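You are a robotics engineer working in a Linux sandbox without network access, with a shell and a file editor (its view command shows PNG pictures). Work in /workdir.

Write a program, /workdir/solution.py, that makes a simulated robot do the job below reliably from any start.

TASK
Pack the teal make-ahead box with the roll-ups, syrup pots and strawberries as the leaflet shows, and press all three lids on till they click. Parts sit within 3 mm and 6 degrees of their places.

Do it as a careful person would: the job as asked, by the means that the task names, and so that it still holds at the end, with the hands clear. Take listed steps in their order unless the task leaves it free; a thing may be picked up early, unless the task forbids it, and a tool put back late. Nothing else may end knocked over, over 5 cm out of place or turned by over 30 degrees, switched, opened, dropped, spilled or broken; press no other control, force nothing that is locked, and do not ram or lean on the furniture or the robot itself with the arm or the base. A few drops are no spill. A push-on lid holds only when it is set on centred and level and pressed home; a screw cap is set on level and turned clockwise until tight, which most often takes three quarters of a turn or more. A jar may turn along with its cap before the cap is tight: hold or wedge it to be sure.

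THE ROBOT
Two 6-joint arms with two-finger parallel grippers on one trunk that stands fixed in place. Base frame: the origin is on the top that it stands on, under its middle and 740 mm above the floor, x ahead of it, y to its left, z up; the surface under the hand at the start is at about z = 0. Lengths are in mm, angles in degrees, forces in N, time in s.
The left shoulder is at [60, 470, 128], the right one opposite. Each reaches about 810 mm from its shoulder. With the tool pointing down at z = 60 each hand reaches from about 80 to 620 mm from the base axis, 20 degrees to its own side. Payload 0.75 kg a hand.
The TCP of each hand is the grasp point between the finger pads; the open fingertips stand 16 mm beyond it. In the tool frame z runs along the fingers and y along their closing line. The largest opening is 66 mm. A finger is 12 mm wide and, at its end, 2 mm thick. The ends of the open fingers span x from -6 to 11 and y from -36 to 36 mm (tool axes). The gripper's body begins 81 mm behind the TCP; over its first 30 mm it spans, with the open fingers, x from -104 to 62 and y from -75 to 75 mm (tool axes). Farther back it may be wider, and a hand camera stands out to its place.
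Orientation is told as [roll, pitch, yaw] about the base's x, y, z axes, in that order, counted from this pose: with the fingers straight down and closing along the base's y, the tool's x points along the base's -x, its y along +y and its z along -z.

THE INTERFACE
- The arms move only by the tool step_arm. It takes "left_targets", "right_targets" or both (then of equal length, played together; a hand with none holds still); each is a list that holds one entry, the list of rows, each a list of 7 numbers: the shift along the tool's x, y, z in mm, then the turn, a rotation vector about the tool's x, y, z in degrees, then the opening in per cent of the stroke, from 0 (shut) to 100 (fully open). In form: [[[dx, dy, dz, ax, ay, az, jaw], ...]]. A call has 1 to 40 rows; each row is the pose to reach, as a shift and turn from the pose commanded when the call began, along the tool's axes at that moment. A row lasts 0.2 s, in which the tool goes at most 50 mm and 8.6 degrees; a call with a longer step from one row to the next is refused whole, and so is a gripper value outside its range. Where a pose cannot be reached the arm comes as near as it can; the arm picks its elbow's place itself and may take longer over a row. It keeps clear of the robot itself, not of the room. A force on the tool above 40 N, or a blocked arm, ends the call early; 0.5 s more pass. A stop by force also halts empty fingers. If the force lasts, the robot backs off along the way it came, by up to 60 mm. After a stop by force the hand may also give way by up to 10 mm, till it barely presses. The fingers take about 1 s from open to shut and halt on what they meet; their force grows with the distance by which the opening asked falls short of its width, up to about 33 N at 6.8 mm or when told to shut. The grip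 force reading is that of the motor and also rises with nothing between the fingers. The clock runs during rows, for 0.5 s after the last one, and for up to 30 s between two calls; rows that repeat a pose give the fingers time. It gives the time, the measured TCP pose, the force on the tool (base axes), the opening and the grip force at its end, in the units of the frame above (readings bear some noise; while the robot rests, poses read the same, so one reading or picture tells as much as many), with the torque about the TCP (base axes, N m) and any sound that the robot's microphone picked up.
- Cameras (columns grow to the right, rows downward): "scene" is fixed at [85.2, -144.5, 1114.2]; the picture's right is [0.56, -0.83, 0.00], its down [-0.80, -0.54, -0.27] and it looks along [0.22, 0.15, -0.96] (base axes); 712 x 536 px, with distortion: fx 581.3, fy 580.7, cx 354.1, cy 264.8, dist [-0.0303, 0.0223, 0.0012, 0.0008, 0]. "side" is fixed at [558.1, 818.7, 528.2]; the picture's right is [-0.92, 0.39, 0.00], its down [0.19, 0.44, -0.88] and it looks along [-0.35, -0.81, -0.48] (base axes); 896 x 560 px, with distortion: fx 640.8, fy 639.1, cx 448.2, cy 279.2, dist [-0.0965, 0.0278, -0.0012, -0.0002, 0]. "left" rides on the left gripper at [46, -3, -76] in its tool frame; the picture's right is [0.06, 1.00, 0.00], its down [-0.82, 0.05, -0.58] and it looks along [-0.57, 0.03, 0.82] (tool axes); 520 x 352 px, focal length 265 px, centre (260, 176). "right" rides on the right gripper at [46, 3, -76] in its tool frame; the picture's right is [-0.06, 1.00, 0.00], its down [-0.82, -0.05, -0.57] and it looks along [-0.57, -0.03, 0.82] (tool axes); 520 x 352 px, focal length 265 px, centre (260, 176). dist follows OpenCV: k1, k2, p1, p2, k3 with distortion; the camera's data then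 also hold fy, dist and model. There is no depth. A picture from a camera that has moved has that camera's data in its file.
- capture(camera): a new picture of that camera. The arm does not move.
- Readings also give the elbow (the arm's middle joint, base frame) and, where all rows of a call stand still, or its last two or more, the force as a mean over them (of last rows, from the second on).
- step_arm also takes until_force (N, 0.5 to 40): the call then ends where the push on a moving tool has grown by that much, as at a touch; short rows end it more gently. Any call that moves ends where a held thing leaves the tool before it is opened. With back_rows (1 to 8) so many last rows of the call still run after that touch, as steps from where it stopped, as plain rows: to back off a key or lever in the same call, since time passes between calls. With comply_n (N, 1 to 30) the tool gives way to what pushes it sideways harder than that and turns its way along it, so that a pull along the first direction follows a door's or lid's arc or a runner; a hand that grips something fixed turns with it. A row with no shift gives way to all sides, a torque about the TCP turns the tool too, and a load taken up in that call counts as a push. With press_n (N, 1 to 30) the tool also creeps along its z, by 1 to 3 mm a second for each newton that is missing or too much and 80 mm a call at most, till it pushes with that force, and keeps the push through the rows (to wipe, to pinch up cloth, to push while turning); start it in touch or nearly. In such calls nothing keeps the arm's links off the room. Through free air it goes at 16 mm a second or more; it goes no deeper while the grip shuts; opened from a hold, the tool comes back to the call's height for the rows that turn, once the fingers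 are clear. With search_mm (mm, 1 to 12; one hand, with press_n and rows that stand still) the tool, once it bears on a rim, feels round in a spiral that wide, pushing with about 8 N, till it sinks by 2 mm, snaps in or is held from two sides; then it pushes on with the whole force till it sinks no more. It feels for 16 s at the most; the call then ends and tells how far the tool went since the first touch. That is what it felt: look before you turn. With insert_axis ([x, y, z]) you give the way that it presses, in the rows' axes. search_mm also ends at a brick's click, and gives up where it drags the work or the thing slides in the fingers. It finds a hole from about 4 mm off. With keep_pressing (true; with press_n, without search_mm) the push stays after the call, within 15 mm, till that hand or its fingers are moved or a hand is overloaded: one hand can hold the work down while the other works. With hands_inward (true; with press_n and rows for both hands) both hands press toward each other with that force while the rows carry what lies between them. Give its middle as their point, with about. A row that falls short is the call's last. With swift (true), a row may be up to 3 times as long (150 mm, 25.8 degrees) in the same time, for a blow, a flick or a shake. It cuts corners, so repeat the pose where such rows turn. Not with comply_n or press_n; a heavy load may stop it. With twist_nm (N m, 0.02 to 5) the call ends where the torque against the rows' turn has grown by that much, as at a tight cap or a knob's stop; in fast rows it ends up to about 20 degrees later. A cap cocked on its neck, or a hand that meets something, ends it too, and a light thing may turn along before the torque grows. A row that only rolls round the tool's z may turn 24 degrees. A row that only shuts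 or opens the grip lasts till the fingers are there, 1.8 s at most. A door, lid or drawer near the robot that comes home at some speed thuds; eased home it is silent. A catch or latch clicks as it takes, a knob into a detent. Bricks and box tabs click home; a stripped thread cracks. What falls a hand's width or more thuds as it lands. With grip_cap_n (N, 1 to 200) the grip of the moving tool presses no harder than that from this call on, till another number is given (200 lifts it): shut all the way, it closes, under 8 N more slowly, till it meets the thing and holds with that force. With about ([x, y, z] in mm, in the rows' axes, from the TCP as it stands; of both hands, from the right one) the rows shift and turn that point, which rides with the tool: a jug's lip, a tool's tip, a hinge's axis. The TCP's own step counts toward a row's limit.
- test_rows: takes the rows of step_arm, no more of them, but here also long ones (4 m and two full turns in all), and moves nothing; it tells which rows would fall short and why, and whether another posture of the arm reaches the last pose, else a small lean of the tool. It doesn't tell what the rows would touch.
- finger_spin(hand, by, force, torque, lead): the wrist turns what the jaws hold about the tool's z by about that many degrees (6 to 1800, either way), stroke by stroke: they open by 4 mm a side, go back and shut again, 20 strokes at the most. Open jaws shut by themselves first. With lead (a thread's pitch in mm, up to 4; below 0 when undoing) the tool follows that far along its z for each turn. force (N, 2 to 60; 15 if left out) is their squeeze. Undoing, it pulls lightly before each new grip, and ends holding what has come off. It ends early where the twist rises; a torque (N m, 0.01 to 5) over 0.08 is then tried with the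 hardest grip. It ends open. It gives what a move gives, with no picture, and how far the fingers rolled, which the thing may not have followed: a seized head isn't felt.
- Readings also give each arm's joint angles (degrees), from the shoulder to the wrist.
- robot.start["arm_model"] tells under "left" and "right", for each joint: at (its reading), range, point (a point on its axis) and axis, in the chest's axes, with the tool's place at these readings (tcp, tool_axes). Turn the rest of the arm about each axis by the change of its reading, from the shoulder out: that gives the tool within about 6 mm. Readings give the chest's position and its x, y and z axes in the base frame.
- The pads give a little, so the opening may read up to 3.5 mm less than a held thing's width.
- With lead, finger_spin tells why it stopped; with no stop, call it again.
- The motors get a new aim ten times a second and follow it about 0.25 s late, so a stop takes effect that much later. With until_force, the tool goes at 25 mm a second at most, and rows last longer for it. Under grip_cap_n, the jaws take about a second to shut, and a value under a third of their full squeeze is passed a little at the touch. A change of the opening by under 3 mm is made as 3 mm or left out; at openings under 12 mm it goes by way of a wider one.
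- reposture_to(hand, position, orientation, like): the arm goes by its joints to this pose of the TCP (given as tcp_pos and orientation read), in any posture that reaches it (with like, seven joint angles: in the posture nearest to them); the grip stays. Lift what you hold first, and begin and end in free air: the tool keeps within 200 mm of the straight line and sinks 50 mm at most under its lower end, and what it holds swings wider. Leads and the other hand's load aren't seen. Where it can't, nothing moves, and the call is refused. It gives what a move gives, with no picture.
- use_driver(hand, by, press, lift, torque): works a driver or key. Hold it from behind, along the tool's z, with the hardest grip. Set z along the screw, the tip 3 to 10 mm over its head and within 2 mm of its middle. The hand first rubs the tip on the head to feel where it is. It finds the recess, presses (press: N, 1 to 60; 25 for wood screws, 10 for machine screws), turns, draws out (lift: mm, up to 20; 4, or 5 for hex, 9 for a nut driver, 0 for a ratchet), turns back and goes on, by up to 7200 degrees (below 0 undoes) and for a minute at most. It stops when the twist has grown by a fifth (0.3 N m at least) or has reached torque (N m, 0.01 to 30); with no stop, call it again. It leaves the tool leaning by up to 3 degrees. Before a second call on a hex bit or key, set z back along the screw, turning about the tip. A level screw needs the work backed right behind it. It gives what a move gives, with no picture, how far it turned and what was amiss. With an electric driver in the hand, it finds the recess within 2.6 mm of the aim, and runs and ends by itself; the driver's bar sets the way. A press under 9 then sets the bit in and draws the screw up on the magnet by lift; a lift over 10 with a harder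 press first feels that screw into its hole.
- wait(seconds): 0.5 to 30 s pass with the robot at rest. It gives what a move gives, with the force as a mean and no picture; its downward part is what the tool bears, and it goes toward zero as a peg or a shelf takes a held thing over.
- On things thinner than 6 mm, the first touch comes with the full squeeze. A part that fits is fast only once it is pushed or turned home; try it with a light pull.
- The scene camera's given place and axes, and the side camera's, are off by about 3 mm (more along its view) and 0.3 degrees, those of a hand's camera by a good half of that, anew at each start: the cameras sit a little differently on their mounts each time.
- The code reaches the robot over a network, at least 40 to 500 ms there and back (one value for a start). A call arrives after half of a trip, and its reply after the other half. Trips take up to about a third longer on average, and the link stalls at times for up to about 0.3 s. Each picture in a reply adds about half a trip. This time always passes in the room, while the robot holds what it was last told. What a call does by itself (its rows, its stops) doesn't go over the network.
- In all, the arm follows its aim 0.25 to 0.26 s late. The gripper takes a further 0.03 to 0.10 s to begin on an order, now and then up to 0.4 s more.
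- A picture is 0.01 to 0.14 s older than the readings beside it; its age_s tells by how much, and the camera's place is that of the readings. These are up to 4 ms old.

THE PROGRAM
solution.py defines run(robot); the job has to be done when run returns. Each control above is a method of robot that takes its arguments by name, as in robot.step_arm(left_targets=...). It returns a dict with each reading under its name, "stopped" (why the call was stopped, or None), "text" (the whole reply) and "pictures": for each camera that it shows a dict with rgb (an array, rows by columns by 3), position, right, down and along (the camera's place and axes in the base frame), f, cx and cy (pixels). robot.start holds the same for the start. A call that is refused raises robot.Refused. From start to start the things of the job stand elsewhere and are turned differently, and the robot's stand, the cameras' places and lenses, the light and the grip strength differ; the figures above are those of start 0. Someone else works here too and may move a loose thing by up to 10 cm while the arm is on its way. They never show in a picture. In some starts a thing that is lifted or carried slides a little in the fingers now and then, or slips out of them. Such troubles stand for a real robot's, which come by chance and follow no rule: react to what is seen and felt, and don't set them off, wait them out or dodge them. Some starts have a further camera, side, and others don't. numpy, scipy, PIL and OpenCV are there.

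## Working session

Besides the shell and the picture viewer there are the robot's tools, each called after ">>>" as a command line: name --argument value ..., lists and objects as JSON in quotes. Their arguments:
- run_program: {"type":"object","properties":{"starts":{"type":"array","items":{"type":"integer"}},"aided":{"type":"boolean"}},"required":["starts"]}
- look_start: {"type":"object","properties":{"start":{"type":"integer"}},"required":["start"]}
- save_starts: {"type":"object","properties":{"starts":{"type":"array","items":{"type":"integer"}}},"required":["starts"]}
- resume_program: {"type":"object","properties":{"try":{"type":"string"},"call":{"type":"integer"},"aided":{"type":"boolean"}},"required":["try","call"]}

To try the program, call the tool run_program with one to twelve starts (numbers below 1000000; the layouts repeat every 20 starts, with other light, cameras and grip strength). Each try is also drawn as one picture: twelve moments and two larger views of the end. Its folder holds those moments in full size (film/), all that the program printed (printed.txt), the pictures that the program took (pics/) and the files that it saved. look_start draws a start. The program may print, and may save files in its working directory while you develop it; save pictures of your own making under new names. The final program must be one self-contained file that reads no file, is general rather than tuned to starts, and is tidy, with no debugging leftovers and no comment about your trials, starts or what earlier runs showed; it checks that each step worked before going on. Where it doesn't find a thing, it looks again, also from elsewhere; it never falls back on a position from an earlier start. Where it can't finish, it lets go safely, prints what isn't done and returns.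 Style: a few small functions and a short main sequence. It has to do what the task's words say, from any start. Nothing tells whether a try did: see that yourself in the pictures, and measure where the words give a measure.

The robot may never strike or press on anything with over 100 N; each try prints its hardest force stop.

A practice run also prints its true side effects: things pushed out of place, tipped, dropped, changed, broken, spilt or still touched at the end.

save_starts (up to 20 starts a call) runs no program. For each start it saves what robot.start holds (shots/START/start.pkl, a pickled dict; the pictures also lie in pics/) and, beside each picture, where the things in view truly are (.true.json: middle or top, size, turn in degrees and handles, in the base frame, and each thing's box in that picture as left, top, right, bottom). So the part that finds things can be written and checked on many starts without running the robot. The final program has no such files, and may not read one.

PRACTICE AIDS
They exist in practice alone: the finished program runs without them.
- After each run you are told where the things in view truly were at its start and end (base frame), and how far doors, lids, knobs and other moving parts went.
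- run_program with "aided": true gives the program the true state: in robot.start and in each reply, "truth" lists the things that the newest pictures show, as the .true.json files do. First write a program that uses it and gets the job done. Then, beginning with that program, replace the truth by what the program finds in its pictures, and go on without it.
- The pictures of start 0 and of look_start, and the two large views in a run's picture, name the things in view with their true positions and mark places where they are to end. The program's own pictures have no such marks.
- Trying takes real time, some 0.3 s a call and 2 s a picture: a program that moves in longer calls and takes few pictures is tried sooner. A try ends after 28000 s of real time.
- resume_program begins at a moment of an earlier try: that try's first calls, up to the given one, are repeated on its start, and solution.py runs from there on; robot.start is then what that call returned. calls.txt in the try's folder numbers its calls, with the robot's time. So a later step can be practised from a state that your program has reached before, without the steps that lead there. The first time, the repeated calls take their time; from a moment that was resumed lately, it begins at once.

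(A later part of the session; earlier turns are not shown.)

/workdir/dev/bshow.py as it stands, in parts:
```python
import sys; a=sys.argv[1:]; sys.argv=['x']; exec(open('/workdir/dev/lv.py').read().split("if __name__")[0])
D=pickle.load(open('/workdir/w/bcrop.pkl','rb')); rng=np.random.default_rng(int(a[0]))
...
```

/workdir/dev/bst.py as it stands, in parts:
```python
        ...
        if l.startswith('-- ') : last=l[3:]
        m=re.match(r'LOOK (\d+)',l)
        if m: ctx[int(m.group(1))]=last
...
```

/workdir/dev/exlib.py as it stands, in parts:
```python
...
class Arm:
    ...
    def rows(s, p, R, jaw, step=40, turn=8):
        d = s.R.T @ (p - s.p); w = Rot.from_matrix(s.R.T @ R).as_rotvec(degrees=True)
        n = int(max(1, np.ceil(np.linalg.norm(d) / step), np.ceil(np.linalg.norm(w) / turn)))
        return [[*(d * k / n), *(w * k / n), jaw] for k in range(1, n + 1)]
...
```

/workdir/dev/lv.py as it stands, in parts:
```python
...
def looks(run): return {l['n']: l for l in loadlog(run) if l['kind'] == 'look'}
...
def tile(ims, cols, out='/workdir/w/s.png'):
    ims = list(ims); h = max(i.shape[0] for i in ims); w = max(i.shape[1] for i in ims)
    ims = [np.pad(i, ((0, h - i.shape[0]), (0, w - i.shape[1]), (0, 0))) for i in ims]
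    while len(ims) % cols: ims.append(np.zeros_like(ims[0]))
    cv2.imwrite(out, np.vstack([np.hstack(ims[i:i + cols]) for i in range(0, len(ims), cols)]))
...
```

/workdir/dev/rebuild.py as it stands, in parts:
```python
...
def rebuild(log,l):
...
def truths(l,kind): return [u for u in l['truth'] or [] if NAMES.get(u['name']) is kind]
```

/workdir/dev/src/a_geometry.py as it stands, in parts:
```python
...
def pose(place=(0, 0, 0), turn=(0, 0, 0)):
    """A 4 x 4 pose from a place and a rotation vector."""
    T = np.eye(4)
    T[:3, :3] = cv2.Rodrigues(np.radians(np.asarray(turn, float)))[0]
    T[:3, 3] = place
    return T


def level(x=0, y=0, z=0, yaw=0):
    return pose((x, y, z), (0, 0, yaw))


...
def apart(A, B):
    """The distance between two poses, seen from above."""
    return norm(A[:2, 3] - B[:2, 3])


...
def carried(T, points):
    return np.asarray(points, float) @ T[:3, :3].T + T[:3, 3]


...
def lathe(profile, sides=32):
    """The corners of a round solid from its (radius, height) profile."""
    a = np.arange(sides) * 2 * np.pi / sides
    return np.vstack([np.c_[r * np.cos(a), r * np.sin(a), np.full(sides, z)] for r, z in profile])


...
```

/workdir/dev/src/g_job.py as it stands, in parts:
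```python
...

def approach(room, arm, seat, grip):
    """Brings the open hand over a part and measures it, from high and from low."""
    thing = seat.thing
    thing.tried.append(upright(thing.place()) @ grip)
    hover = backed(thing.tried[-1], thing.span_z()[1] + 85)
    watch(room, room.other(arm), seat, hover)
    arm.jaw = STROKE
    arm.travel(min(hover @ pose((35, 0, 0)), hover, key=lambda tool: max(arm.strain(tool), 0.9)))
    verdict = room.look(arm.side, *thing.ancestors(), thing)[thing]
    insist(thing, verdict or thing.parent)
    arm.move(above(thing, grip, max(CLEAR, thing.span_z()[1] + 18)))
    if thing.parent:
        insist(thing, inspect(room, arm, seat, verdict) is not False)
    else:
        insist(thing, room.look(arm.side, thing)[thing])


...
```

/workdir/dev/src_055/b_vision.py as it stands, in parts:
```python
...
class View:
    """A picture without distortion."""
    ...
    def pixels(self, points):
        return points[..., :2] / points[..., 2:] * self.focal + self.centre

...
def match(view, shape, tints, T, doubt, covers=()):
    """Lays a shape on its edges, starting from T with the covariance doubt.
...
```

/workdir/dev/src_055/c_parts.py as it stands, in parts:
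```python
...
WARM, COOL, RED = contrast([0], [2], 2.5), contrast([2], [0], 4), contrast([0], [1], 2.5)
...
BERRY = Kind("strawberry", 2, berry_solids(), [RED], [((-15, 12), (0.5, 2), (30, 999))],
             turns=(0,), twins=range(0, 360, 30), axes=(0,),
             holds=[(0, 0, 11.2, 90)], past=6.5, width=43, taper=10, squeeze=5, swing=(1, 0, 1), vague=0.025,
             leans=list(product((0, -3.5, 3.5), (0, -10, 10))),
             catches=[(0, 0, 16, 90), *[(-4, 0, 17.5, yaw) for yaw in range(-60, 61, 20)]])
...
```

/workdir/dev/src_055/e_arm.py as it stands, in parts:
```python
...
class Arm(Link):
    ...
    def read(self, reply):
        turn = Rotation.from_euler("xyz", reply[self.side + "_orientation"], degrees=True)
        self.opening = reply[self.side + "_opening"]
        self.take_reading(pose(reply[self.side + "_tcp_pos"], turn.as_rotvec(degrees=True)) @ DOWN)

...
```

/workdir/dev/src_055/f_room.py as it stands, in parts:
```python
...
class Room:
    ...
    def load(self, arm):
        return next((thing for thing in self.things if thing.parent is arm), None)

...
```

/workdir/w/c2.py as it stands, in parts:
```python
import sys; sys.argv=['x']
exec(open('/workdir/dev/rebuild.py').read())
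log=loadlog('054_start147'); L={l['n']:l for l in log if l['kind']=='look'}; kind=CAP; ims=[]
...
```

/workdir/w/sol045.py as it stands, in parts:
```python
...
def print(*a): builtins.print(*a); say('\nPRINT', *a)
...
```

>>> run_program --starts '[0,3,4,5,6,13]' --aided true

```text
start 0: the program ran to its end; ended at 1020 s after 503 calls; force stops 0; side effects: none; picture: runs/057_start0/film.png
truly, at the start (base frame, mm): make-ahead box middle [344.0, -11.0, 28.0], turned -83.0 degrees; long divider middle [283.0, -260.0, 27.0], turned -90.0 degrees; short divider middle [243.0, -225.0, 27.0], turned -90.0 degrees; roll-up rack middle [395.0, 359.0, 24.0], turned 87.0 degrees; french toast roll-up middle [484.0, 225.0, 22.0], turned -90.0 degrees; french toast roll-up middle [428.0, 225.0, 22.0], turned -90.0 degrees; french toast roll-up middle [372.0, 225.0, 22.0], turned -90.0 degrees; french toast roll-up middle [316.0, 225.0, 22.0], turned -90.0 degrees; syrup pot middle [260.0, 410.0, 21.0], turned -90.0 degrees; garnish strawberry middle [253.0, 260.0, 21.0], turned -90.0 degrees; syrup pot middle [260.0, 335.0, 21.0], turned -90.0 degrees; garnish strawberry middle [253.0, 185.0, 21.0], turned -90.0 degrees; syrup pot lid middle [132.0, -285.0, 5.0], turned 85.0 degrees; syrup pot lid middle [264.0, -447.0, 9.0], turned -79.0 degrees; make-ahead box lid middle [415.0, -315.0, 18.0], turned -90.0 degrees; make-ahead box leaflet middle [630.0, -10.0, 133.0], turned -90.0 degrees
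truly, at the end (base frame, mm): make-ahead box middle [186.0, 2.0, 28.0], turned -91.0 degrees; long divider middle [283.0, -260.0, 27.0], turned -90.0 degrees; short divider middle [243.0, -225.0, 27.0], turned -90.0 degrees; roll-up rack middle [395.0, 359.0, 24.0], turned 87.0 degrees; french toast roll-up middle [484.0, 225.0, 22.0], turned -90.0 degrees; french toast roll-up middle [428.0, 225.0, 22.0], turned -90.0 degrees; french toast roll-up middle [372.0, 225.0, 22.0], turned -90.0 degrees; french toast roll-up middle [317.0, 223.0, 22.0], turned -92.0 degrees; syrup pot middle [260.0, 410.0, 21.0], turned -90.0 degrees; garnish strawberry middle [248.0, 259.0, 19.0], turned -89.0 degrees; syrup pot middle [260.0, 335.0, 21.0], turned -90.0 degrees; garnish strawberry middle [249.0, 186.0, 20.0], turned -90.0 degrees; syrup pot lid middle [132.0, -285.0, 5.0], turned 85.0 degrees; syrup pot lid middle [264.0, -447.0, 9.0], turned -79.0 degrees; make-ahead box lid middle [415.0, -315.0, 18.0], turned -90.0 degrees; box lid tray middle [365.0, -315.0, 8.0], turned -90.0 degrees
gave up on a berry
gave up on a berry

start 3: the program ran to its end; ended at 1221 s after 604 calls; force stops 0; side effects: none; picture: runs/057_start3/film.png
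truly, at the start (base frame, mm): make-ahead box middle [363.0, -5.0, 28.0], turned -92.0 degrees; long divider middle [283.0, -260.0, 27.0], turned -90.0 degrees; short divider middle [243.0, -225.0, 27.0], turned -90.0 degrees; roll-up rack middle [410.0, 380.0, 24.0], turned -90.0 degrees; french toast roll-up middle [484.0, 225.0, 22.0], turned -90.0 degrees; french toast roll-up middle [428.0, 225.0, 22.0], turned -90.0 degrees; french toast roll-up middle [372.0, 225.0, 22.0], turned -90.0 degrees; french toast roll-up middle [316.0, 225.0, 22.0], turned -90.0 degrees; syrup pot middle [239.0, 432.0, 21.0], turned -100.0 degrees; garnish strawberry middle [253.0, 260.0, 21.0], turned -90.0 degrees; syrup pot middle [260.0, 335.0, 21.0], turned -90.0 degrees; garnish strawberry middle [253.0, 185.0, 21.0], turned -90.0 degrees; syrup pot lid middle [139.0, -303.0, 5.0], turned 36.0 degrees; syrup pot lid middle [255.0, -425.0, 9.0], turned -90.0 degrees; make-ahead box lid middle [415.0, -315.0, 18.0], turned -90.0 degrees; roll-up tray middle [365.0, 295.0, 9.0], turned -90.0 degrees
truly, at the end (base frame, mm): make-ahead box middle [193.0, -3.0, 28.0], turned -90.0 degrees; long divider middle [283.0, -260.0, 27.0], turned -90.0 degrees; short divider middle [243.0, -225.0, 27.0], turned -90.0 degrees; roll-up rack middle [410.0, 380.0, 24.0], turned -90.0 degrees; french toast roll-up middle [484.0, 225.0, 22.0], turned -90.0 degrees; french toast roll-up middle [428.0, 225.0, 22.0], turned -90.0 degrees; french toast roll-up middle [372.0, 225.0, 22.0], turned -90.0 degrees; french toast roll-up middle [316.0, 225.0, 22.0], turned -90.0 degrees; syrup pot middle [239.0, 432.0, 21.0], turned -100.0 degrees; garnish strawberry middle [249.0, 258.0, 19.0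], turned -89.0 degrees; syrup pot middle [260.0, 335.0, 21.0], turned -90.0 degrees; garnish strawberry middle [249.0, 184.0, 20.0], turned -86.0 degrees; syrup pot lid middle [139.0, -303.0, 5.0], turned 36.0 degrees; syrup pot lid middle [255.0, -425.0, 9.0], turned -90.0 degrees; make-ahead box lid middle [415.0, -315.0, 18.0], turned -90.0 degrees; box lid tray middle [365.0, -315.0, 8.0], turned -90.0 degrees
gave up on a berry
gave up on a berry

start 4: the program ran to its end; ended at 661 s after 358 calls; force stops 0; side effects: none; picture: runs/057_start4/film.png
truly, at the start (base frame, mm): make-ahead box middle [337.0, -18.0, 28.0], turned -92.0 degrees; long divider middle [283.0, -260.0, 27.0], turned -90.0 degrees; short divider middle [243.0, -225.0, 27.0], turned -90.0 degrees; roll-up rack middle [399.0, 349.0, 25.0], turned -87.0 degrees; french toast roll-up middle [484.0, 225.0, 22.0], turned -90.0 degrees; french toast roll-up middle [428.0, 225.0, 22.0], turned -90.0 degrees; french toast roll-up middle [372.0, 225.0, 22.0], turned -90.0 degrees; french toast roll-up middle [316.0, 225.0, 22.0], turned -90.0 degrees; syrup pot middle [269.0, 432.0, 21.0], turned 171.0 degrees; garnish strawberry middle [253.0, 260.0, 21.0], turned -90.0 degrees; syrup pot middle [260.0, 335.0, 21.0], turned -90.0 degrees; garnish strawberry middle [253.0, 185.0, 21.0], turned -90.0 degrees; syrup pot lid middle [109.0, -269.0, 5.0], turned -92.0 degrees; syrup pot lid middle [255.0, -425.0, 9.0], turned -90.0 degrees; make-ahead box lid middle [415.0, -315.0, 18.0], turned -90.0 degrees; roll-up tray middle [365.0, 295.0, 9.0], turned -90.0 degrees
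truly, at the end (base frame, mm): make-ahead box middle [191.0, 0.0, 28.0], turned -91.0 degrees; long divider middle [283.0, -260.0, 27.0], turned -90.0 degrees; short divider middle [243.0, -225.0, 27.0], turned -90.0 degrees; roll-up rack middle [399.0, 349.0, 25.0], turned -87.0 degrees; french toast roll-up middle [484.0, 225.0, 22.0], turned -90.0 degrees; french toast roll-up middle [428.0, 225.0, 22.0], turned -90.0 degrees; french toast roll-up middle [372.0, 225.0, 22.0], turned -90.0 degrees; french toast roll-up middle [316.0, 225.0, 22.0], turned -90.0 degrees; syrup pot middle [269.0, 432.0, 21.0], turned 171.0 degrees; garnish strawberry middle [247.0, 260.0, 19.0], turned -88.0 degrees; syrup pot middle [260.0, 335.0, 21.0], turned -90.0 degrees; garnish strawberry middle [246.0, 184.0, 20.0], turned -89.0 degrees; syrup pot lid middle [109.0, -269.0, 5.0], turned -92.0 degrees; syrup pot lid middle [255.0, -425.0, 9.0], turned -90.0 degrees; make-ahead box lid middle [415.0, -315.0, 18.0], turned -90.0 degrees; box lid tray middle [365.0, -315.0, 8.0], turned -90.0 degrees
Setback: the box is not where it was
gave up on a berry
gave up on a berry

start 5: the program ran to its end; ended at 1956 s after 1127 calls; force stops 0; side effects: none; picture: runs/057_start5/film.png
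truly, at the start (base frame, mm): make-ahead box middle [294.0, -12.0, 28.0], turned -5.0 degrees; long divider middle [283.0, -260.0, 27.0], turned -90.0 degrees; short divider middle [243.0, -225.0, 27.0], turned -90.0 degrees; roll-up rack middle [410.0, 380.0, 24.0], turned -90.0 degrees; french toast roll-up middle [485.0, 254.0, 22.0], turned 108.0 degrees; french toast roll-up middle [430.0, 225.0, 22.0], turned -90.0 degrees; french toast roll-up middle [374.0, 225.0, 22.0], turned -90.0 degrees; french toast roll-up middle [318.0, 225.0, 22.0], turned -90.0 degrees; syrup pot middle [260.0, 410.0, 21.0], turned -90.0 degrees; garnish strawberry middle [253.0, 260.0, 21.0], turned -90.0 degrees; syrup pot middle [260.0, 335.0, 21.0], turned -90.0 degrees; garnish strawberry middle [253.0, 185.0, 21.0], turned -90.0 degrees; syrup pot lid middle [112.0, -308.0, 5.0], turned -100.0 degrees; syrup pot lid middle [255.0, -425.0, 9.0], turned -90.0 degrees; make-ahead box lid middle [415.0, -315.0, 18.0], turned -90.0 degrees; roll-up tray middle [365.0, 295.0, 9.0], turned -90.0 degrees
truly, at the end (base frame, mm): make-ahead box middle [200.0, 4.0, 28.0], turned -89.0 degrees; long divider middle [283.0, -260.0, 27.0], turned -90.0 degrees; short divider middle [243.0, -225.0, 27.0], turned -90.0 degrees; roll-up rack middle [410.0, 380.0, 24.0], turned -90.0 degrees; french toast roll-up middle [485.0, 254.0, 22.0], turned 107.0 degrees; french toast roll-up middle [430.0, 225.0, 22.0], turned -90.0 degrees; french toast roll-up middle [374.0, 225.0, 22.0], turned -90.0 degrees; french toast roll-up middle [318.0, 225.0, 22.0], turned -90.0 degrees; syrup pot middle [260.0, 410.0, 21.0], turned -90.0 degrees; garnish strawberry middle [251.0, 260.0, 19.0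], turned -94.0 degrees; syrup pot middle [260.0, 335.0, 21.0], turned -90.0 degrees; garnish strawberry middle [253.0, 191.0, 16.0], turned -108.0 degrees; syrup pot lid middle [112.0, -308.0, 5.0], turned -100.0 degrees; syrup pot lid middle [255.0, -425.0, 9.0], turned -90.0 degrees; make-ahead box lid middle [415.0, -315.0, 18.0], turned -90.0 degrees; box lid tray middle [365.0, -315.0, 8.0], turned -90.0 degrees
gave up on a berry
gave up on a berry

start 6: the program ran to its end; ended at 2183 s after 980 calls; force stops 0; side effects: none; picture: runs/057_start6/film.png
truly, at the start (base frame, mm): make-ahead box middle [367.0, -14.0, 28.0], turned -90.0 degrees; long divider middle [112.0, -264.0, 23.0], turned -69.0 degrees; short divider middle [243.0, -225.0, 27.0], turned -90.0 degrees; roll-up rack middle [392.0, 386.0, 24.0], turned -86.0 degrees; french toast roll-up middle [475.0, 236.0, 22.0], turned -86.0 degrees; french toast roll-up middle [419.0, 232.0, 22.0], turned -87.0 degrees; french toast roll-up middle [363.0, 229.0, 22.0], turned -86.0 degrees; french toast roll-up middle [307.0, 225.0, 22.0], turned -87.0 degrees; syrup pot middle [240.0, 406.0, 21.0], turned -86.0 degrees; garnish strawberry middle [242.0, 256.0, 21.0], turned -86.0 degrees; syrup pot middle [264.0, 330.0, 21.0], turned -148.0 degrees; garnish strawberry middle [247.0, 181.0, 21.0], turned -86.0 degrees; syrup pot lid middle [245.0, -345.0, 9.0], turned -90.0 degrees; syrup pot lid middle [272.0, -441.0, 9.0], turned -143.0 degrees; make-ahead box lid middle [415.0, -315.0, 18.0], turned -90.0 degrees; roll-up tray middle [352.0, 298.0, 9.0], turned -86.0 degrees
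truly, at the end (base frame, mm): make-ahead box middle [192.0, 1.0, 28.0], turned -94.0 degrees; long divider middle [112.0, -264.0, 23.0], turned -69.0 degrees; short divider middle [243.0, -225.0, 27.0], turned -90.0 degrees; roll-up rack middle [391.0, 386.0, 24.0], turned -86.0 degrees; french toast roll-up middle [475.0, 236.0, 22.0], turned -86.0 degrees; french toast roll-up middle [419.0, 232.0, 22.0], turned -86.0 degrees; french toast roll-up middle [363.0, 229.0, 22.0], turned -86.0 degrees; french toast roll-up middle [307.0, 225.0, 22.0], turned -86.0 degrees; syrup pot middle [240.0, 406.0, 21.0], turned -86.0 degrees; garnish strawberry middle [238.0, 254.0, 19.0], turned -87.0 degrees; syrup pot middle [234.0, 337.0, 21.0], turned -150.0 degrees; garnish strawberry middle [243.0, 179.0, 20.0], turned -85.0 degrees; syrup pot lid middle [245.0, -345.0, 9.0], turned -90.0 degrees; syrup pot lid middle [272.0, -441.0, 9.0], turned -143.0 degrees; make-ahead box lid middle [415.0, -315.0, 18.0], turned -90.0 degrees; box lid tray middle [365.0, -315.0, 8.0], turned -90.0 degrees
gave up on a berry
gave up on a berry

start 13: the program ran to its end; ended at 1857 s after 1004 calls; force stops 0; side effects: none; picture: runs/057_start13/film.png
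truly, at the start (base frame, mm): make-ahead box middle [271.0, -3.0, 28.0], turned 164.0 degrees; long divider middle [283.0, -260.0, 27.0], turned -90.0 degrees; short divider middle [243.0, -225.0, 27.0], turned -90.0 degrees; roll-up rack middle [410.0, 380.0, 24.0], turned -90.0 degrees; french toast roll-up middle [484.0, 225.0, 22.0], turned -90.0 degrees; french toast roll-up middle [428.0, 225.0, 22.0], turned -90.0 degrees; french toast roll-up middle [372.0, 225.0, 22.0], turned -90.0 degrees; french toast roll-up middle [316.0, 225.0, 22.0], turned -90.0 degrees; syrup pot middle [260.0, 410.0, 21.0], turned -90.0 degrees; garnish strawberry middle [253.0, 260.0, 21.0], turned -90.0 degrees; syrup pot middle [260.0, 335.0, 21.0], turned -90.0 degrees; garnish strawberry middle [253.0, 185.0, 21.0], turned -90.0 degrees; syrup pot lid middle [99.0, -278.0, 5.0], turned -92.0 degrees; syrup pot lid middle [267.0, -443.0, 9.0], turned -103.0 degrees; make-ahead box lid middle [415.0, -315.0, 18.0], turned -90.0 degrees; roll-up tray middle [365.0, 295.0, 9.0], turned -90.0 degrees
truly, at the end (base frame, mm): make-ahead box middle [200.0, 9.0, 28.0], turned -87.0 degrees; long divider middle [283.0, -260.0, 27.0], turned -90.0 degrees; short divider middle [243.0, -225.0, 27.0], turned -90.0 degrees; roll-up rack middle [410.0, 380.0, 24.0], turned -90.0 degrees; french toast roll-up middle [484.0, 225.0, 22.0], turned -90.0 degrees; french toast roll-up middle [428.0, 225.0, 22.0], turned -90.0 degrees; french toast roll-up middle [372.0, 225.0, 22.0], turned -90.0 degrees; french toast roll-up middle [316.0, 225.0, 22.0], turned -90.0 degrees; syrup pot middle [260.0, 410.0, 21.0], turned -90.0 degrees; garnish strawberry middle [253.0, 266.0, 16.0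], turned -92.0 degrees; syrup pot middle [260.0, 335.0, 21.0], turned -90.0 degrees; garnish strawberry middle [246.0, 183.0, 20.0], turned -87.0 degrees; syrup pot lid middle [99.0, -278.0, 5.0], turned -92.0 degrees; syrup pot lid middle [267.0, -443.0, 9.0], turned -103.0 degrees; make-ahead box lid middle [415.0, -315.0, 18.0], turned -90.0 degrees; box lid tray middle [365.0, -315.0, 8.0], turned -90.0 degrees
gave up on a berry
gave up on a berry
```

```bash
cd /workdir; python3 dev/relsum.py 057 | cut -c1-150 | grep -v "step\|'lean'" | head -70; grep -h UNDO runs/057*/trace.txt | sort | uniq -c | sort -rn | head -30
```

```text
all                        n= 96 rolled 18  off 17  dx 0.6±1.3 dy 0.9±1.1 z 30.1
['drop']hop12              n= 12 rolled  2  off  2  dx 0.4±1.1 dy 1.5±0.7 z 33.5
['drop']hop15              n= 13 rolled  0  off  2  dx -0.3±1.1 dy 1.4±0.7 z 32.8
['drop']hop18              n= 20 rolled 11  off  3  dx 0.4±0.9 dy 1.9±1.3 z 33.0
['drop']ins11              n= 17 rolled  0  off  3  dx 0.8±0.9 dy 0.4±1.3 z 28.0
['drop']ins14              n= 15 rolled  2  off  1  dx 1.0±0.9 dy 0.3±0.5 z 27.6
['drop']ins17              n= 19 rolled  3  off  6  dx 0.9±1.9 dy 0.5±1.0 z 27.0
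['y']-47                   n= 37 rolled  8  off  8  dx -0.1±1.2 dy 1.2±1.2 z 29.9
['y']47                    n= 59 rolled 10  off  9  dx 1.0±1.2 dy 0.7±1.0 z 30.2
['arm']left                n= 52 rolled  5  off 10  dx 0.9±1.3 dy 0.5±1.1 z 27.6
['arm']right               n= 44 rolled 13  off  7  dx 0.1±1.1 dy 1.6±0.9 z 33.1
057_start0 hop18 44 0 right 47 5.9 2.0 0.0 22.0 33.6 39.1 44.2 10.399999999999999 274
057_start0 hop18 44 0 right -47 5.7 -0.3 -1.0 24.0 34.1 39.1 43.9 10.600000000000001 439
057_start13 hop18 44 0 right -47 4.9 1.0 0.0 23.0 32.7 40.1 44.1 11.699999999999996 113
057_start13 ins14 44 0 left 47 -5.0 -3.3 10.0 29.0 28.9 39.2 44.3 14.800000000000004 454
057_start13 hop18 44 0 right 47 4.6 1.6 1.0 17.0 34.3 39.4 44.5 12.5 745
057_start3 ins17 44 0 left -47 4.9 0.0 -1.0 18.0 26.3 40.6 44.2 13.3 223
057_start3 ins17 44 0 left 47 -6.8 -2.7 -5.0 39.0 23.6 36.6 40.2 11.900000000000002 276
057_start3 hop18 44 0 right 47 4.7 1.3 0.0 20.0 32.1 38.6 44.6 12.0 439
057_start3 hop18 44 0 right -47 5.1 -0.7 -1.0 20.0 32.4 40.2 44.2 11.799999999999997 505
057_start4 ins17 44 0 left -47 5.6 -0.6 1.0 17.0 25.2 40.6 42.8 12.599999999999998 146
057_start4 hop18 44 0 right 47 6.1 -0.3 -2.0 23.0 34.0 39.4 44.4 10.699999999999996 303
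057_start5 hop18 44 0 right -47 4.9 0.0 -1.0 21.0 32.3 40.3 44.4 10.199999999999996 113
057_start5 ins14 44 0 left 47 -7.6 -2.0 10.0 29.0 27.7 40.3 44.0 13.600000000000001 507
057_start5 hop12 44 0 right 47 -6.4 -4.5 5.0 29.0 33.4 40.3 44.0 12.299999999999997 728
057_start5 hop18 44 0 right 47 5.7 0.3 2.0 17.0 33.7 38.9 44.0 12.100000000000001 815
057_start6 hop18 44 0 right 47 4.7 -0.7 2.0 19.0 32.6 39.3 44.1 11.099999999999994 446
057_start6 hop12 44 0 right -47 -6.6 -0.5 14.0 29.0 32.9 40.2 44.4 13.0 827
057_start6 hop18 44 0 right -47 4.4 -1.3 0.0 23.0 33.8 40.5 44.7 11.900000000000006 925
      6 UNDO 39 39 86
      4 UNDO 39 39 90
      4 UNDO 29 29 0
      2 UNDO 39 39 0
      1 UNDO 29 29 29
      1 UNDO 27 27 0
      1 UNDO 18 18 0
```

```bash
cd /workdir; ls runs/*/log.pkl | sed 's/_start.*//' | uniq -c; df -h /workdir | tail -1; cat dev/rebuild.py; python3 dev/bstat.py 04 | awk '$NF!="0>0"' | tail -30
```

```text
      1 runs/003
      1 runs/004
      1 runs/005
      1 runs/006
      1 runs/008
      1 runs/009
      1 runs/010
      1 runs/015
      1 runs/016
      1 runs/017
      1 runs/018
      4 runs/019
      4 runs/020
      4 runs/021
      2 runs/022
      4 runs/023
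      4 runs/024
      8 runs/025
      8 runs/026
      8 runs/027
     10 runs/028
     10 runs/029
     10 runs/030
     10 runs/031
     10 runs/032
     10 runs/037
      3 runs/038
     12 runs/039
      1 runs/040
      1 runs/041
      4 runs/042
     12 runs/043
     12 runs/044
     12 runs/045
     10 runs/047
     12 runs/049
     12 runs/050
     12 runs/054
     12 runs/055
/dev/vda        252G   35G   47G  43% /
import sys; _b=sys.argv[1:]; sys.argv=['x']; exec(open('/workdir/dev/scene.py').read().split("if __name__=='__main__'")[0]); args=_b
def rebuild(log,l):
    fake=Fake(log); room=Room(fake); room.belief.doubt*=0.002
    for s,arm in room.arms.items():
        P,o,ang,err,mount=l['arms'][s]; arm.errors=err; arm.opening=o; arm.take_reading(joint_frames(s,ang)[-1]); room.cameras[s].pose=mount
    if l['name']=='scene': room.cameras['scene'].pose=l['cam']
    for n,T,side,ok in l['things']:
        t=next(t for t in room.things if t.kind.name==n and not t.known)
        t.rest(T,t.kind.doubt(1,.5,.3),room.arms[side] if side else None); t.known=True; t.ok=ok
    fake.capture=lambda camera: {'pictures':{camera:picture(l)}}
    return room
def runs(pats):
    seen=set()
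    for pat in pats:
        for f in sorted(glob.glob(f'/workdir/runs/{pat}*/log.pkl')):
            run=f.split('/')[-2]; st=run.split('start')[1]
            if st not in seen: seen.add(st); yield run
def truths(l,kind): return [u for u in l['truth'] or [] if NAMES.get(u['name']) is kind]
047_start5    insert r z35.2 o40.3>47.4 d(-2.3 0.3 -1.2) True  rel(-0.3 -0.6|-2.3) true(37 45|65) tilt 0>141
047_start5    insert l z27.8 o40.3>43.3 d(0.7 -1.0 -0.1) True  rel(1.4 -0.4|-0.1) true(36 -48|84) tilt 0>132
047_start5    shift  r z31.7 o40.0>47.0 d(-1.6 0.9 0.8) True  rel(-1.2 1.7|1.2) true(35 44|69) tilt 0>141
047_start6    shift  r z32.0 o39.0>47.1 d(-0.1 0.3 -0.3) True  rel(0.6 1.1|1.3) true(37 47|71) tilt 0>39
047_start6    shift  r z32.8 o40.5>47.4 d(-0.2 0.4 0.0) False rel(-0.5 -2.4|2.1) true(42 -48|76) tilt 0>39
047_start6    shift  r z33.4 o40.8>46.8 d(0.1 0.0 0.3) True  rel(-0.7 0.2|1.2) true(38 -49|74) tilt 39>39
047_start7    insert l z28.4 o41.2>42.6 d(-0.6 -0.2 -0.3) True  rel(-1.2 0.8|-1.8) true(38 44|57) tilt 0>86
047_start7    insert l z26.9 o40.3>43.2 d(-1.1 0.4 -0.3) False rel(2.2 5.0|8.3) true(34 -46|68) tilt 0>86
047_start7    shift  l z34.1 o40.9>46.9 d(-0.3 0.1 0.9) True  rel(0.1 -0.4|1.6) true(39 -49|61) tilt 86>90
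047_start7    shift  l z33.0 o39.9>46.9 d(-0.7 0.1 0.1) False rel(-1.1 -4.2|1.1) true(44 44|60) tilt 0>103
047_start7    shift  l z32.3 o41.2>47.2 d(0.2 0.1 0.4) False rel(0.1 5.0|-5.1) true(35 45|54) tilt 103>86
047_start7    shift  l z30.3 o40.6>44.2 d(0.1 -0.1 -0.1) True  rel(-0.8 -0.1|0.4) true(40 45|60) tilt 86>86
047_start8    shift  r z30.9 o40.7>46.5 d(-2.8 0.8 0.3) True  rel(-1.0 1.5|-2.0) true(35 45|82) tilt 0>18
047_start8    insert l z29.8 o40.7>46.5 d(1.7 -0.9 0.1) False rel(3.6 -0.2|-0.4) true(34 -46|101) tilt 0>29
047_start8    shift  l z32.0 o41.0>46.9 d(2.9 -0.9 0.6) True  rel(0.6 -1.5|0.9) true(35 -50|103) tilt 29>29
047_start8    shift  r z31.0 o39.7>46.7 d(1.5 -1.3 0.5) False rel(0.7 2.5|-6.8) true(32 -48|81) tilt 0>29
047_start8    shift  r z32.8 o40.3>47.1 d(1.6 0.2 0.1) True  rel(0.0 1.5|0.7) true(33 -49|88) tilt 29>29
047_start9    shift  l z31.9 o40.7>46.4 d(-0.3 0.2 0.3) False rel(1.0 -3.6|2.0) true(39 47|101) tilt 0>18
047_start9    shift  l z29.6 o41.0>46.4 d(-0.5 -0.2 -0.3) True  rel(1.2 -0.5|1.0) true(35 47|99) tilt 18>18
049_start126  shift  r z31.5 o40.3>47.4 d(-2.8 2.0 -0.6) False rel(-0.8 3.0|1.5) true(31 46|89) tilt 0>29
049_start126  shift  r z29.9 o40.3>47.4 d(-2.8 1.0 -0.2) True  rel(-0.8 -0.8|0.2) true(36 47|85) tilt 29>29
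049_start128  insert l z25.5 o41.3>42.4 d(0.2 -0.2 -0.3) False rel(29.6 2.5|121.1) true(37 -18|-160) tilt 0>140
049_start129  insert l z28.8 o40.6>44.2 d(-0.2 -0.1 -0.1) True  rel(1.5 1.8|-4.3) true(34 -48|66) tilt 0>141
049_start135  insert l z30.1 o41.0>41.0 d(-0.2 -0.1 -0.8) False rel(-0.6 -3.9|10.3) true(41 -47|89) tilt 0>25
049_start135  shift  r z31.0 o41.0>47.9 d(-1.4 -1.6 0.3) False rel(-1.6 -1.5|5.8) true(40 -49|77) tilt 25>39
049_start135  shift  r z31.5 o40.9>46.8 d(0.0 0.2 0.2) True  rel(1.5 1.7|1.3) true(36 -46|72) tilt 39>39
049_start142  insert l z25.4 o39.6>41.6 d(0.6 -0.1 -0.9) False rel(-0.6 -3.7|6.6) true(42 45|78) tilt 0>39
049_start142  shift  l z32.8 o39.2>49.1 d(0.5 -0.3 -1.1) True  rel(1.1 0.8|0.6) true(37 47|71) tilt 39>39
insert 106 rolled 17 ok 87 unrolled but off 11
shift 53 rolled 16 ok 18 unrolled but off 26
```

```bash
cd /workdir; cat > dev/bpairs.py <<'E'
"""collects the looks at each strawberry: (run, look number, picture, pose in camera, truth, in box, held)"""
exec(open('/workdir/dev/rebuild.py').read())
import re
out=[]
for pat in args:
  for f in sorted(glob.glob(f'/workdir/runs/{pat}*/log.pkl')):
    run=f.split('/')[-2]; L=looks(run); tr=open(f.replace('log.pkl','trace.txt')).read().split('\n')
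    # looks that precede a grasp's closing, and those that precede a CHECK
    tags={}; last=[]; stage=None
    for l in tr:
        if l.startswith('-- '): stage=l.split()[1:]; 
        m=re.match(r'LOOK (\d+)',l)
        if m and stage and 'strawberry' in stage: tags[int(m[1])]=(stage[0],stage[-1])
    for n,(st,side) in tags.items():
        l=L.get(n)
        if not l or l['name']!=side or st not in('grasp','approach') or not l['truth']: continue
        box=[t[1] for t in l['things'] if t[0]=='box']
        bs=[t for t in l['things'] if t[0]=='strawberry']
        if not box or not bs: continue
        tool=l['arms'][side][0]; k=min(range(len(bs)),key=lambda k:apart(bs[k][1],tool)); t=bs[k]
        u=truths(l,BERRY)
        if not u or not t[3]: continue
        u=min(u,key=lambda u:norm(u['centre'][:2]-t[1][:2,3]))
        if norm(u['centre'][:2]-t[1][:2,3])>25: continue
        out.append(dict(run=run,n=n,k=k,stage=st,side=side,pic=l['pic'],png=l['png'],T=inv(l['cam'])@t[1],place=t[1],truth=u,held=bool(t[2]),inbox=bool((abs((inv(box[0])@t[1])[:2,3])<(115,93)).all())))
pickle.dump(out,open('/workdir/w/bpairs.pkl','wb')); print(len(out))
E
time python3 dev/bpairs.py 044 045 047 049 050 054 055
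```

```text
1634
real	0m16.758s
user	0m10.450s
sys	0m2.547s
```

```bash
cd /workdir; cat > dev/skin.py <<'E'
import sys; args=sys.argv[1:]; sys.argv=['x']; exec(open('/workdir/dev/lv.py').read().split("if __name__")[0])
D=pickle.load(open('/workdir/w/bpairs.pkl','rb'))
PROFILE=[(7.4, -18.5), (11.1, -17.5), (15.1, -12), (16.6, -5), (15.4, 2), (13.2, 9), (9.7, 16),(5.6, 22), (1.5, 23.6)]
LYING=level(-0.95, -0.3, 14.2, -9.3) @ pose(turn=(0, 24.2, 0))
xs=np.arange(-15,19,.6); rs=np.interp(xs,*np.array(PROFILE).T[::-1])
SKIN=carried(LYING,lathe(zip(rs,xs),180)[:,[2,0,1]]).reshape(len(xs),180,3)
NORMALS=np.cross(np.gradient(SKIN,axis=1),np.gradient(SKIN,axis=0)); NORMALS/=norm(NORMALS,axis=2,keepdims=True)
def skin(view,T,mode=0):
    points=carried(T,SKIN); facing=-(NORMALS@T[:3,:3].T*points).sum(-1)/norm(points,axis=2)
    colours=view.colours(view.pixels(points)); r,g,b=np.moveaxis(colours,-1,0)
    blur=lambda a,s=3: ndimage.gaussian_filter(a,s,mode=('nearest','wrap'))
    seeds=[(g-b)/(r+20),np.log(g+10),(g-.7*b)/(r+20)][mode]
    seeds=seeds-blur(seeds); seeds/=np.sqrt(blur(seeds**2))+1e-3
    w=np.clip(4*facing-1.2,0,1)*np.clip(4*blur(RED(colours))-2,0,1)
    return seeds*w,w
def compare(a,b):
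    F=lambda m:np.fft.rfft2(m,(len(m)+8,180))
    cc=lambda p,q:np.fft.fftshift(np.fft.irfft2(F(q)*F(p).conj()))
    z=cc(a[0],b[0])/np.sqrt(cc(a[1]**2,b[1]**2).clip(0)+50)
    m=len(z)//2; z=z[m-4:m+5]
    i,j=np.unravel_index(z.argmax(),z.shape); far=z.copy(); far[:,max(j-4,0):j+5]=0
    return 2*(j-90),z[i,j],far.max(),i-4
def V(d): return View({**d['pic'],'rgb':cv2.imdecode(d['png'],1)[:,:,::-1].copy()})
if __name__=='__main__':
    mode=int(args[0]); ref={}; rows=[]; ims=[]
    for i,d in enumerate(D):
        key=d['run'],d['k']
        if d['held']: continue
        if not d['inbox']:
            if d['stage']=='grasp' and key not in ref and d['truth']['tilt']<3: ref[key]=skin(V(d),d['T'],mode),d
        elif key in ref and d['stage']=='approach':
            b=skin(V(d),d['T'],mode); res=compare(ref[key][0],b); dist=norm(d['T'][:3,3])
            rows.append((d['run'],d['n'],d['side'],ref[key][1]['side'],round(dist),d['truth']['tilt'],*res))
            if len(ims)<24 and dist<165 and i%5==0: ims+=[np.repeat(cv2.resize((128+50*m[0]).clip(0,255).astype(np.uint8),None,fx=3,fy=3)[...,None],3,2) for m in(ref[key][0],b)]
    tile(ims,4); pickle.dump(rows,open('/workdir/w/skinrows.pkl','wb'))
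    for near in (1,0):
        R=[r for r in rows if (r[4]<165)==near]; print('near' if near else 'far',len(R))
        for t in sorted({r[5] for r in R}):
            S=[r for r in R if r[5]==t]
            if t==0:
                a=np.array([r[6:9] for r in S]); print(' tilt 0',len(S),'|angle|>8:',(abs(a[:,0])>8).sum(),'angle pct',np.percentile(a[:,0],[2,10,50,90,98]),'z pct',np.percentile(a[:,1],[2,10,50,90]),'second',np.percentile(a[:,2],[10,50,90,98]))
                print('   ',[(r[6],round(r[7]),round(r[8])) for r in S if abs(r[6])>8][:30])
            else: print(' tilt',t,[(r[6],round(r[7]),round(r[8])) for r in S][:14])
E
python3 dev/skin.py 0
```

```text
near 35
 tilt 0 2 |angle|>8: 1 angle pct [ 1.  5. 25. 45. 49.] z pct [16.46 16.64 17.57 18.49] second [15.66 16.48 17.31 17.48]
    [(np.int64(50), 19, 18)]
 tilt 18 [(np.int64(58), 12, 12)]
 tilt 22 [(np.int64(24), 19, 16)]
 tilt 24 [(np.int64(30), 22, 18)]
 tilt 25 [(np.int64(46), 16, 16)]
 tilt 26 [(np.int64(72), 22, 16)]
 tilt 27 [(np.int64(74), 17, 16)]
 tilt 30 [(np.int64(34), 20, 18)]
 tilt 32 [(np.int64(18), 7, 5)]
 tilt 35 [(np.int64(2), 6, 5)]
 tilt 38 [(np.int64(38), 22, 18)]
 tilt 39 [(np.int64(42), 11, 11), (np.int64(42), 20, 19), (np.int64(42), 19, 15), (np.int64(38), 23, 17), (np.int64(44), 13, 10), (np.int64(64), 17, 14), (np.int64(36), 16, 13)]
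 tilt 43 [(np.int64(-26), 5, 5)]
 tilt 45 [(np.int64(6), 7, 5), (np.int64(20), 5, 5)]
 tilt 46 [(np.int64(102), 6, 5), (np.int64(110), 6, 5)]
 tilt 53 [(np.int64(68), 10, 9)]
 tilt 83 [(np.int64(118), 6, 5)]
 tilt 108 [(np.int64(68), 13, 10)]
 tilt 109 [(np.int64(64), 17, 13)]
 tilt 110 [(np.int64(14), 14, 13)]
 tilt 111 [(np.int64(14), 14, 13)]
 tilt 119 [(np.int64(44), 11, 10)]
 tilt 120 [(np.int64(48), 21, 17)]
 tilt 132 [(np.int64(20), 11, 10), (np.int64(18), 14, 11)]
 tilt 139 [(np.int64(-58), 24, 22)]
far 632
 tilt 0 346 |angle|>8: 211 angle pct [-4. -2. 48. 50. 52.] z pct [15.35 18.49 23.28 34.23] second [14.44 19.46 26.04 28.69]
    [(np.int64(50), 21, 18), (np.int64(48), 24, 21), (np.int64(50), 21, 15), (np.int64(50), 25, 20), (np.int64(30), 20, 20), (np.int64(50), 21, 18), (np.int64(22), 23, 23), (np.int64(48), 20, 15), (np.int64(48), 24, 22), (np.int64(48), 20, 20), (np.int64(52), 21, 18), (np.int64(50), 25, 23), (np.int64(52), 21, 18), (np.int64(50), 26, 22), (np.int64(50), 23, 18), (np.int64(50), 25, 23), (np.int64(52), 18, 14), (np.int64(52), 24, 20), (np.int64(52), 18, 14), (np.int64(52), 24, 20), (np.int64(32), 18, 18), (np.int64(52), 17, 14), (np.int64(50), 24, 19), (np.int64(50), 19, 18), (np.int64(52), 22, 14), (np.int64(50), 24, 19), (np.int64(50), 22, 19), (np.int64(50), 20, 15), (np.int64(48), 23, 20), (np.int64(50), 22, 16)]
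 tilt 3 [(np.int64(-4), 28, 21), (np.int64(-4), 33, 27)]
 tilt 14 [(np.int64(8), 13, 12), (np.int64(8), 14, 13)]
 tilt 18 [(np.int64(60), 20, 19), (np.int64(56), 20, 17), (np.int64(8), 19, 19), (np.int64(8), 21, 20), (np.int64(8), 20, 18), (np.int64(8), 21, 19), (np.int64(62), 20, 14), (np.int64(58), 19, 17), (np.int64(28), 13, 11), (np.int64(58), 11, 10), (np.int64(54), 21, 16), (np.int64(56), 18, 13), (np.int64(56), 19, 16), (np.int64(76), 17, 17)]
 tilt 20 [(np.int64(28), 12, 8), (np.int64(30), 13, 10)]
 tilt 21 [(np.int64(20), 30, 24), (np.int64(20), 36, 30)]
 tilt 22 [(np.int64(22), 28, 20)]
 tilt 23 [(np.int64(30), 18, 17), (np.int64(28), 28, 24)]
 tilt 24 [(np.int64(28), 21, 19), (np.int64(32), 18, 17), (np.int64(30), 31, 26)]
 tilt 25 [(np.int64(48), 19, 19), (np.int64(28), 23, 21), (np.int64(26), 29, 19), (np.int64(28), 31, 21), (np.int64(32), 17, 16), (np.int64(24), 21, 20), (np.int64(24), 30, 25), (np.int64(28), 22, 19), (np.int64(28), 34, 26)]
 tilt 26 [(np.int64(74), 18, 14), (np.int64(50), 14, 13), (np.int64(48), 26, 26)]
 tilt 27 [(np.int64(28), 16, 14)]
 tilt 29 [(np.int64(48), 17, 15), (np.int64(66), 17, 16), (np.int64(68), 18, 16), (np.int64(66), 18, 15), (np.int64(14), 14, 12), (np.int64(16), 20, 17), (np.int64(14), 17, 16), (np.int64(16), 18, 16), (np.int64(46), 17, 15), (np.int64(46), 17, 17), (np.int64(14), 15, 11), (np.int64(14), 17, 14), (np.int64(44), 15, 15), (np.int64(62), 16, 15)]
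 tilt 30 [(np.int64(46), 19, 17), (np.int64(44), 20, 17), (np.int64(32), 29, 23)]
 tilt 31 [(np.int64(30), 8, 6), (np.int64(80), 9, 8)]
 tilt 32 [(np.int64(78), 10, 7), (np.int64(78), 11, 9), (np.int64(-8), 9, 6)]
 tilt 35 [(np.int64(-6), 7, 6)]
 tilt 37 [(np.int64(-6), 10, 9), (np.int64(-6), 11, 10)]
 tilt 38 [(np.int64(14), 10, 9), (np.int64(14), 10, 10), (np.int64(40), 25, 19), (np.int64(40), 32, 24), (np.int64(42), 34, 24)]
 tilt 39 [(np.int64(70), 23, 19), (np.int64(70), 24, 20), (np.int64(46), 25, 21), (np.int64(44), 34, 26), (np.int64(36), 20, 15), (np.int64(36), 24, 18), (np.int64(42), 32, 23), (np.int64(40), 37, 26), (np.int64(44), 29, 20), (np.int64(42), 35, 25), (np.int64(16), 12, 9), (np.int64(10), 10, 10), (np.int64(48), 19, 19), (np.int64(62), 24, 22)]
 tilt 40 [(np.int64(20), 15, 14), (np.int64(-24), 19, 18), (np.int64(-42), 14, 14), (np.int64(4), 18, 17), (np.int64(2), 17, 14), (np.int64(66), 21, 20)]
 tilt 43 [(np.int64(112), 5, 5)]
 tilt 45 [(np.int64(42), 20, 18), (np.int64(42), 27, 22), (np.int64(34), 7, 5), (np.int64(70), 5, 5)]
 tilt 46 [(np.int64(12), 5, 5), (np.int64(8), 6, 6), (np.int64(10), 9, 8), (np.int64(-46), 10, 10)]
 tilt 53 [(np.int64(70), 16, 12)]
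 tilt 62 [(np.int64(70), 25, 18), (np.int64(68), 27, 21)]
 tilt 83 [(np.int64(120), 6, 5)]
 tilt 86 [(np.int64(-18), 18, 14), (np.int64(-18), 19, 16), (np.int64(-22), 17, 16), (np.int64(-20), 18, 17), (np.int64(-20), 17, 17), (np.int64(26), 23, 21), (np.int64(-20), 16, 14), (np.int64(26), 17, 16), (np.int64(-20), 19, 14), (np.int64(-18), 19, 17)]
 tilt 90 [(np.int64(-14), 18, 14), (np.int64(-14), 20, 16), (np.int64(-18), 12, 10)]
 tilt 97 [(np.int64(-6), 18, 17), (np.int64(22), 22, 21)]
 tilt 99 [(np.int64(32), 13, 11), (np.int64(36), 21, 18)]
 tilt 103 [(np.int64(2), 20, 18), (np.int64(2), 24, 21)]
 tilt 108 [(np.int64(68), 13, 12)]
 tilt 109 [(np.int64(66), 13, 11)]
 tilt 111 [(np.int64(12), 15, 12), (np.int64(16), 15, 12)]
 tilt 118 [(np.int64(8), 10, 8), (np.int64(10), 11, 8)]
 tilt 119 [(np.int64(52), 19, 14)]
 tilt 120 [(np.int64(52), 18, 12)]
 tilt 127 [(np.int64(48), 17, 15), (np.int64(30), 16, 16)]
 tilt 128 [(np.int64(58), 17, 16), (np.int64(52), 21, 19), (np.int64(26), 16, 16), (np.int64(46), 18, 16), (np.int64(26), 17, 16), (np.int64(46), 20, 18), (np.int64(78), 14, 14), (np.int64(74), 18, 18), (np.int64(44), 19, 18), (np.int64(26), 21, 21), (np.int64(78), 14, 12), (np.int64(50), 19, 17)]
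 tilt 132 [(np.int64(20), 16, 15), (np.int64(-2), 18, 16), (np.int64(0), 14, 14), (np.int64(36), 22, 21), (np.int64(44), 25, 19), (np.int64(42), 32, 25), (np.int64(42), 26, 21)]
 tilt 139 [(np.int64(-60), 16, 14)]
 tilt 140 [(np.int64(74), 22, 15), (np.int64(70), 30, 22), (np.int64(72), 25, 22), (np.int64(70), 29, 24), (np.int64(-30), 18, 17)]
 tilt 141 [(np.int64(68), 21, 14), (np.int64(68), 30, 20), (np.int64(48), 21, 20), (np.int64(48), 28, 26), (np.int64(48), 21, 20), (np.int64(48), 29, 27), (np.int64(48), 23, 22), (np.int64(48), 27, 27), (np.int64(24), 8, 7), (np.int64(-32), 15, 14), (np.int64(-46), 7, 7)]
```

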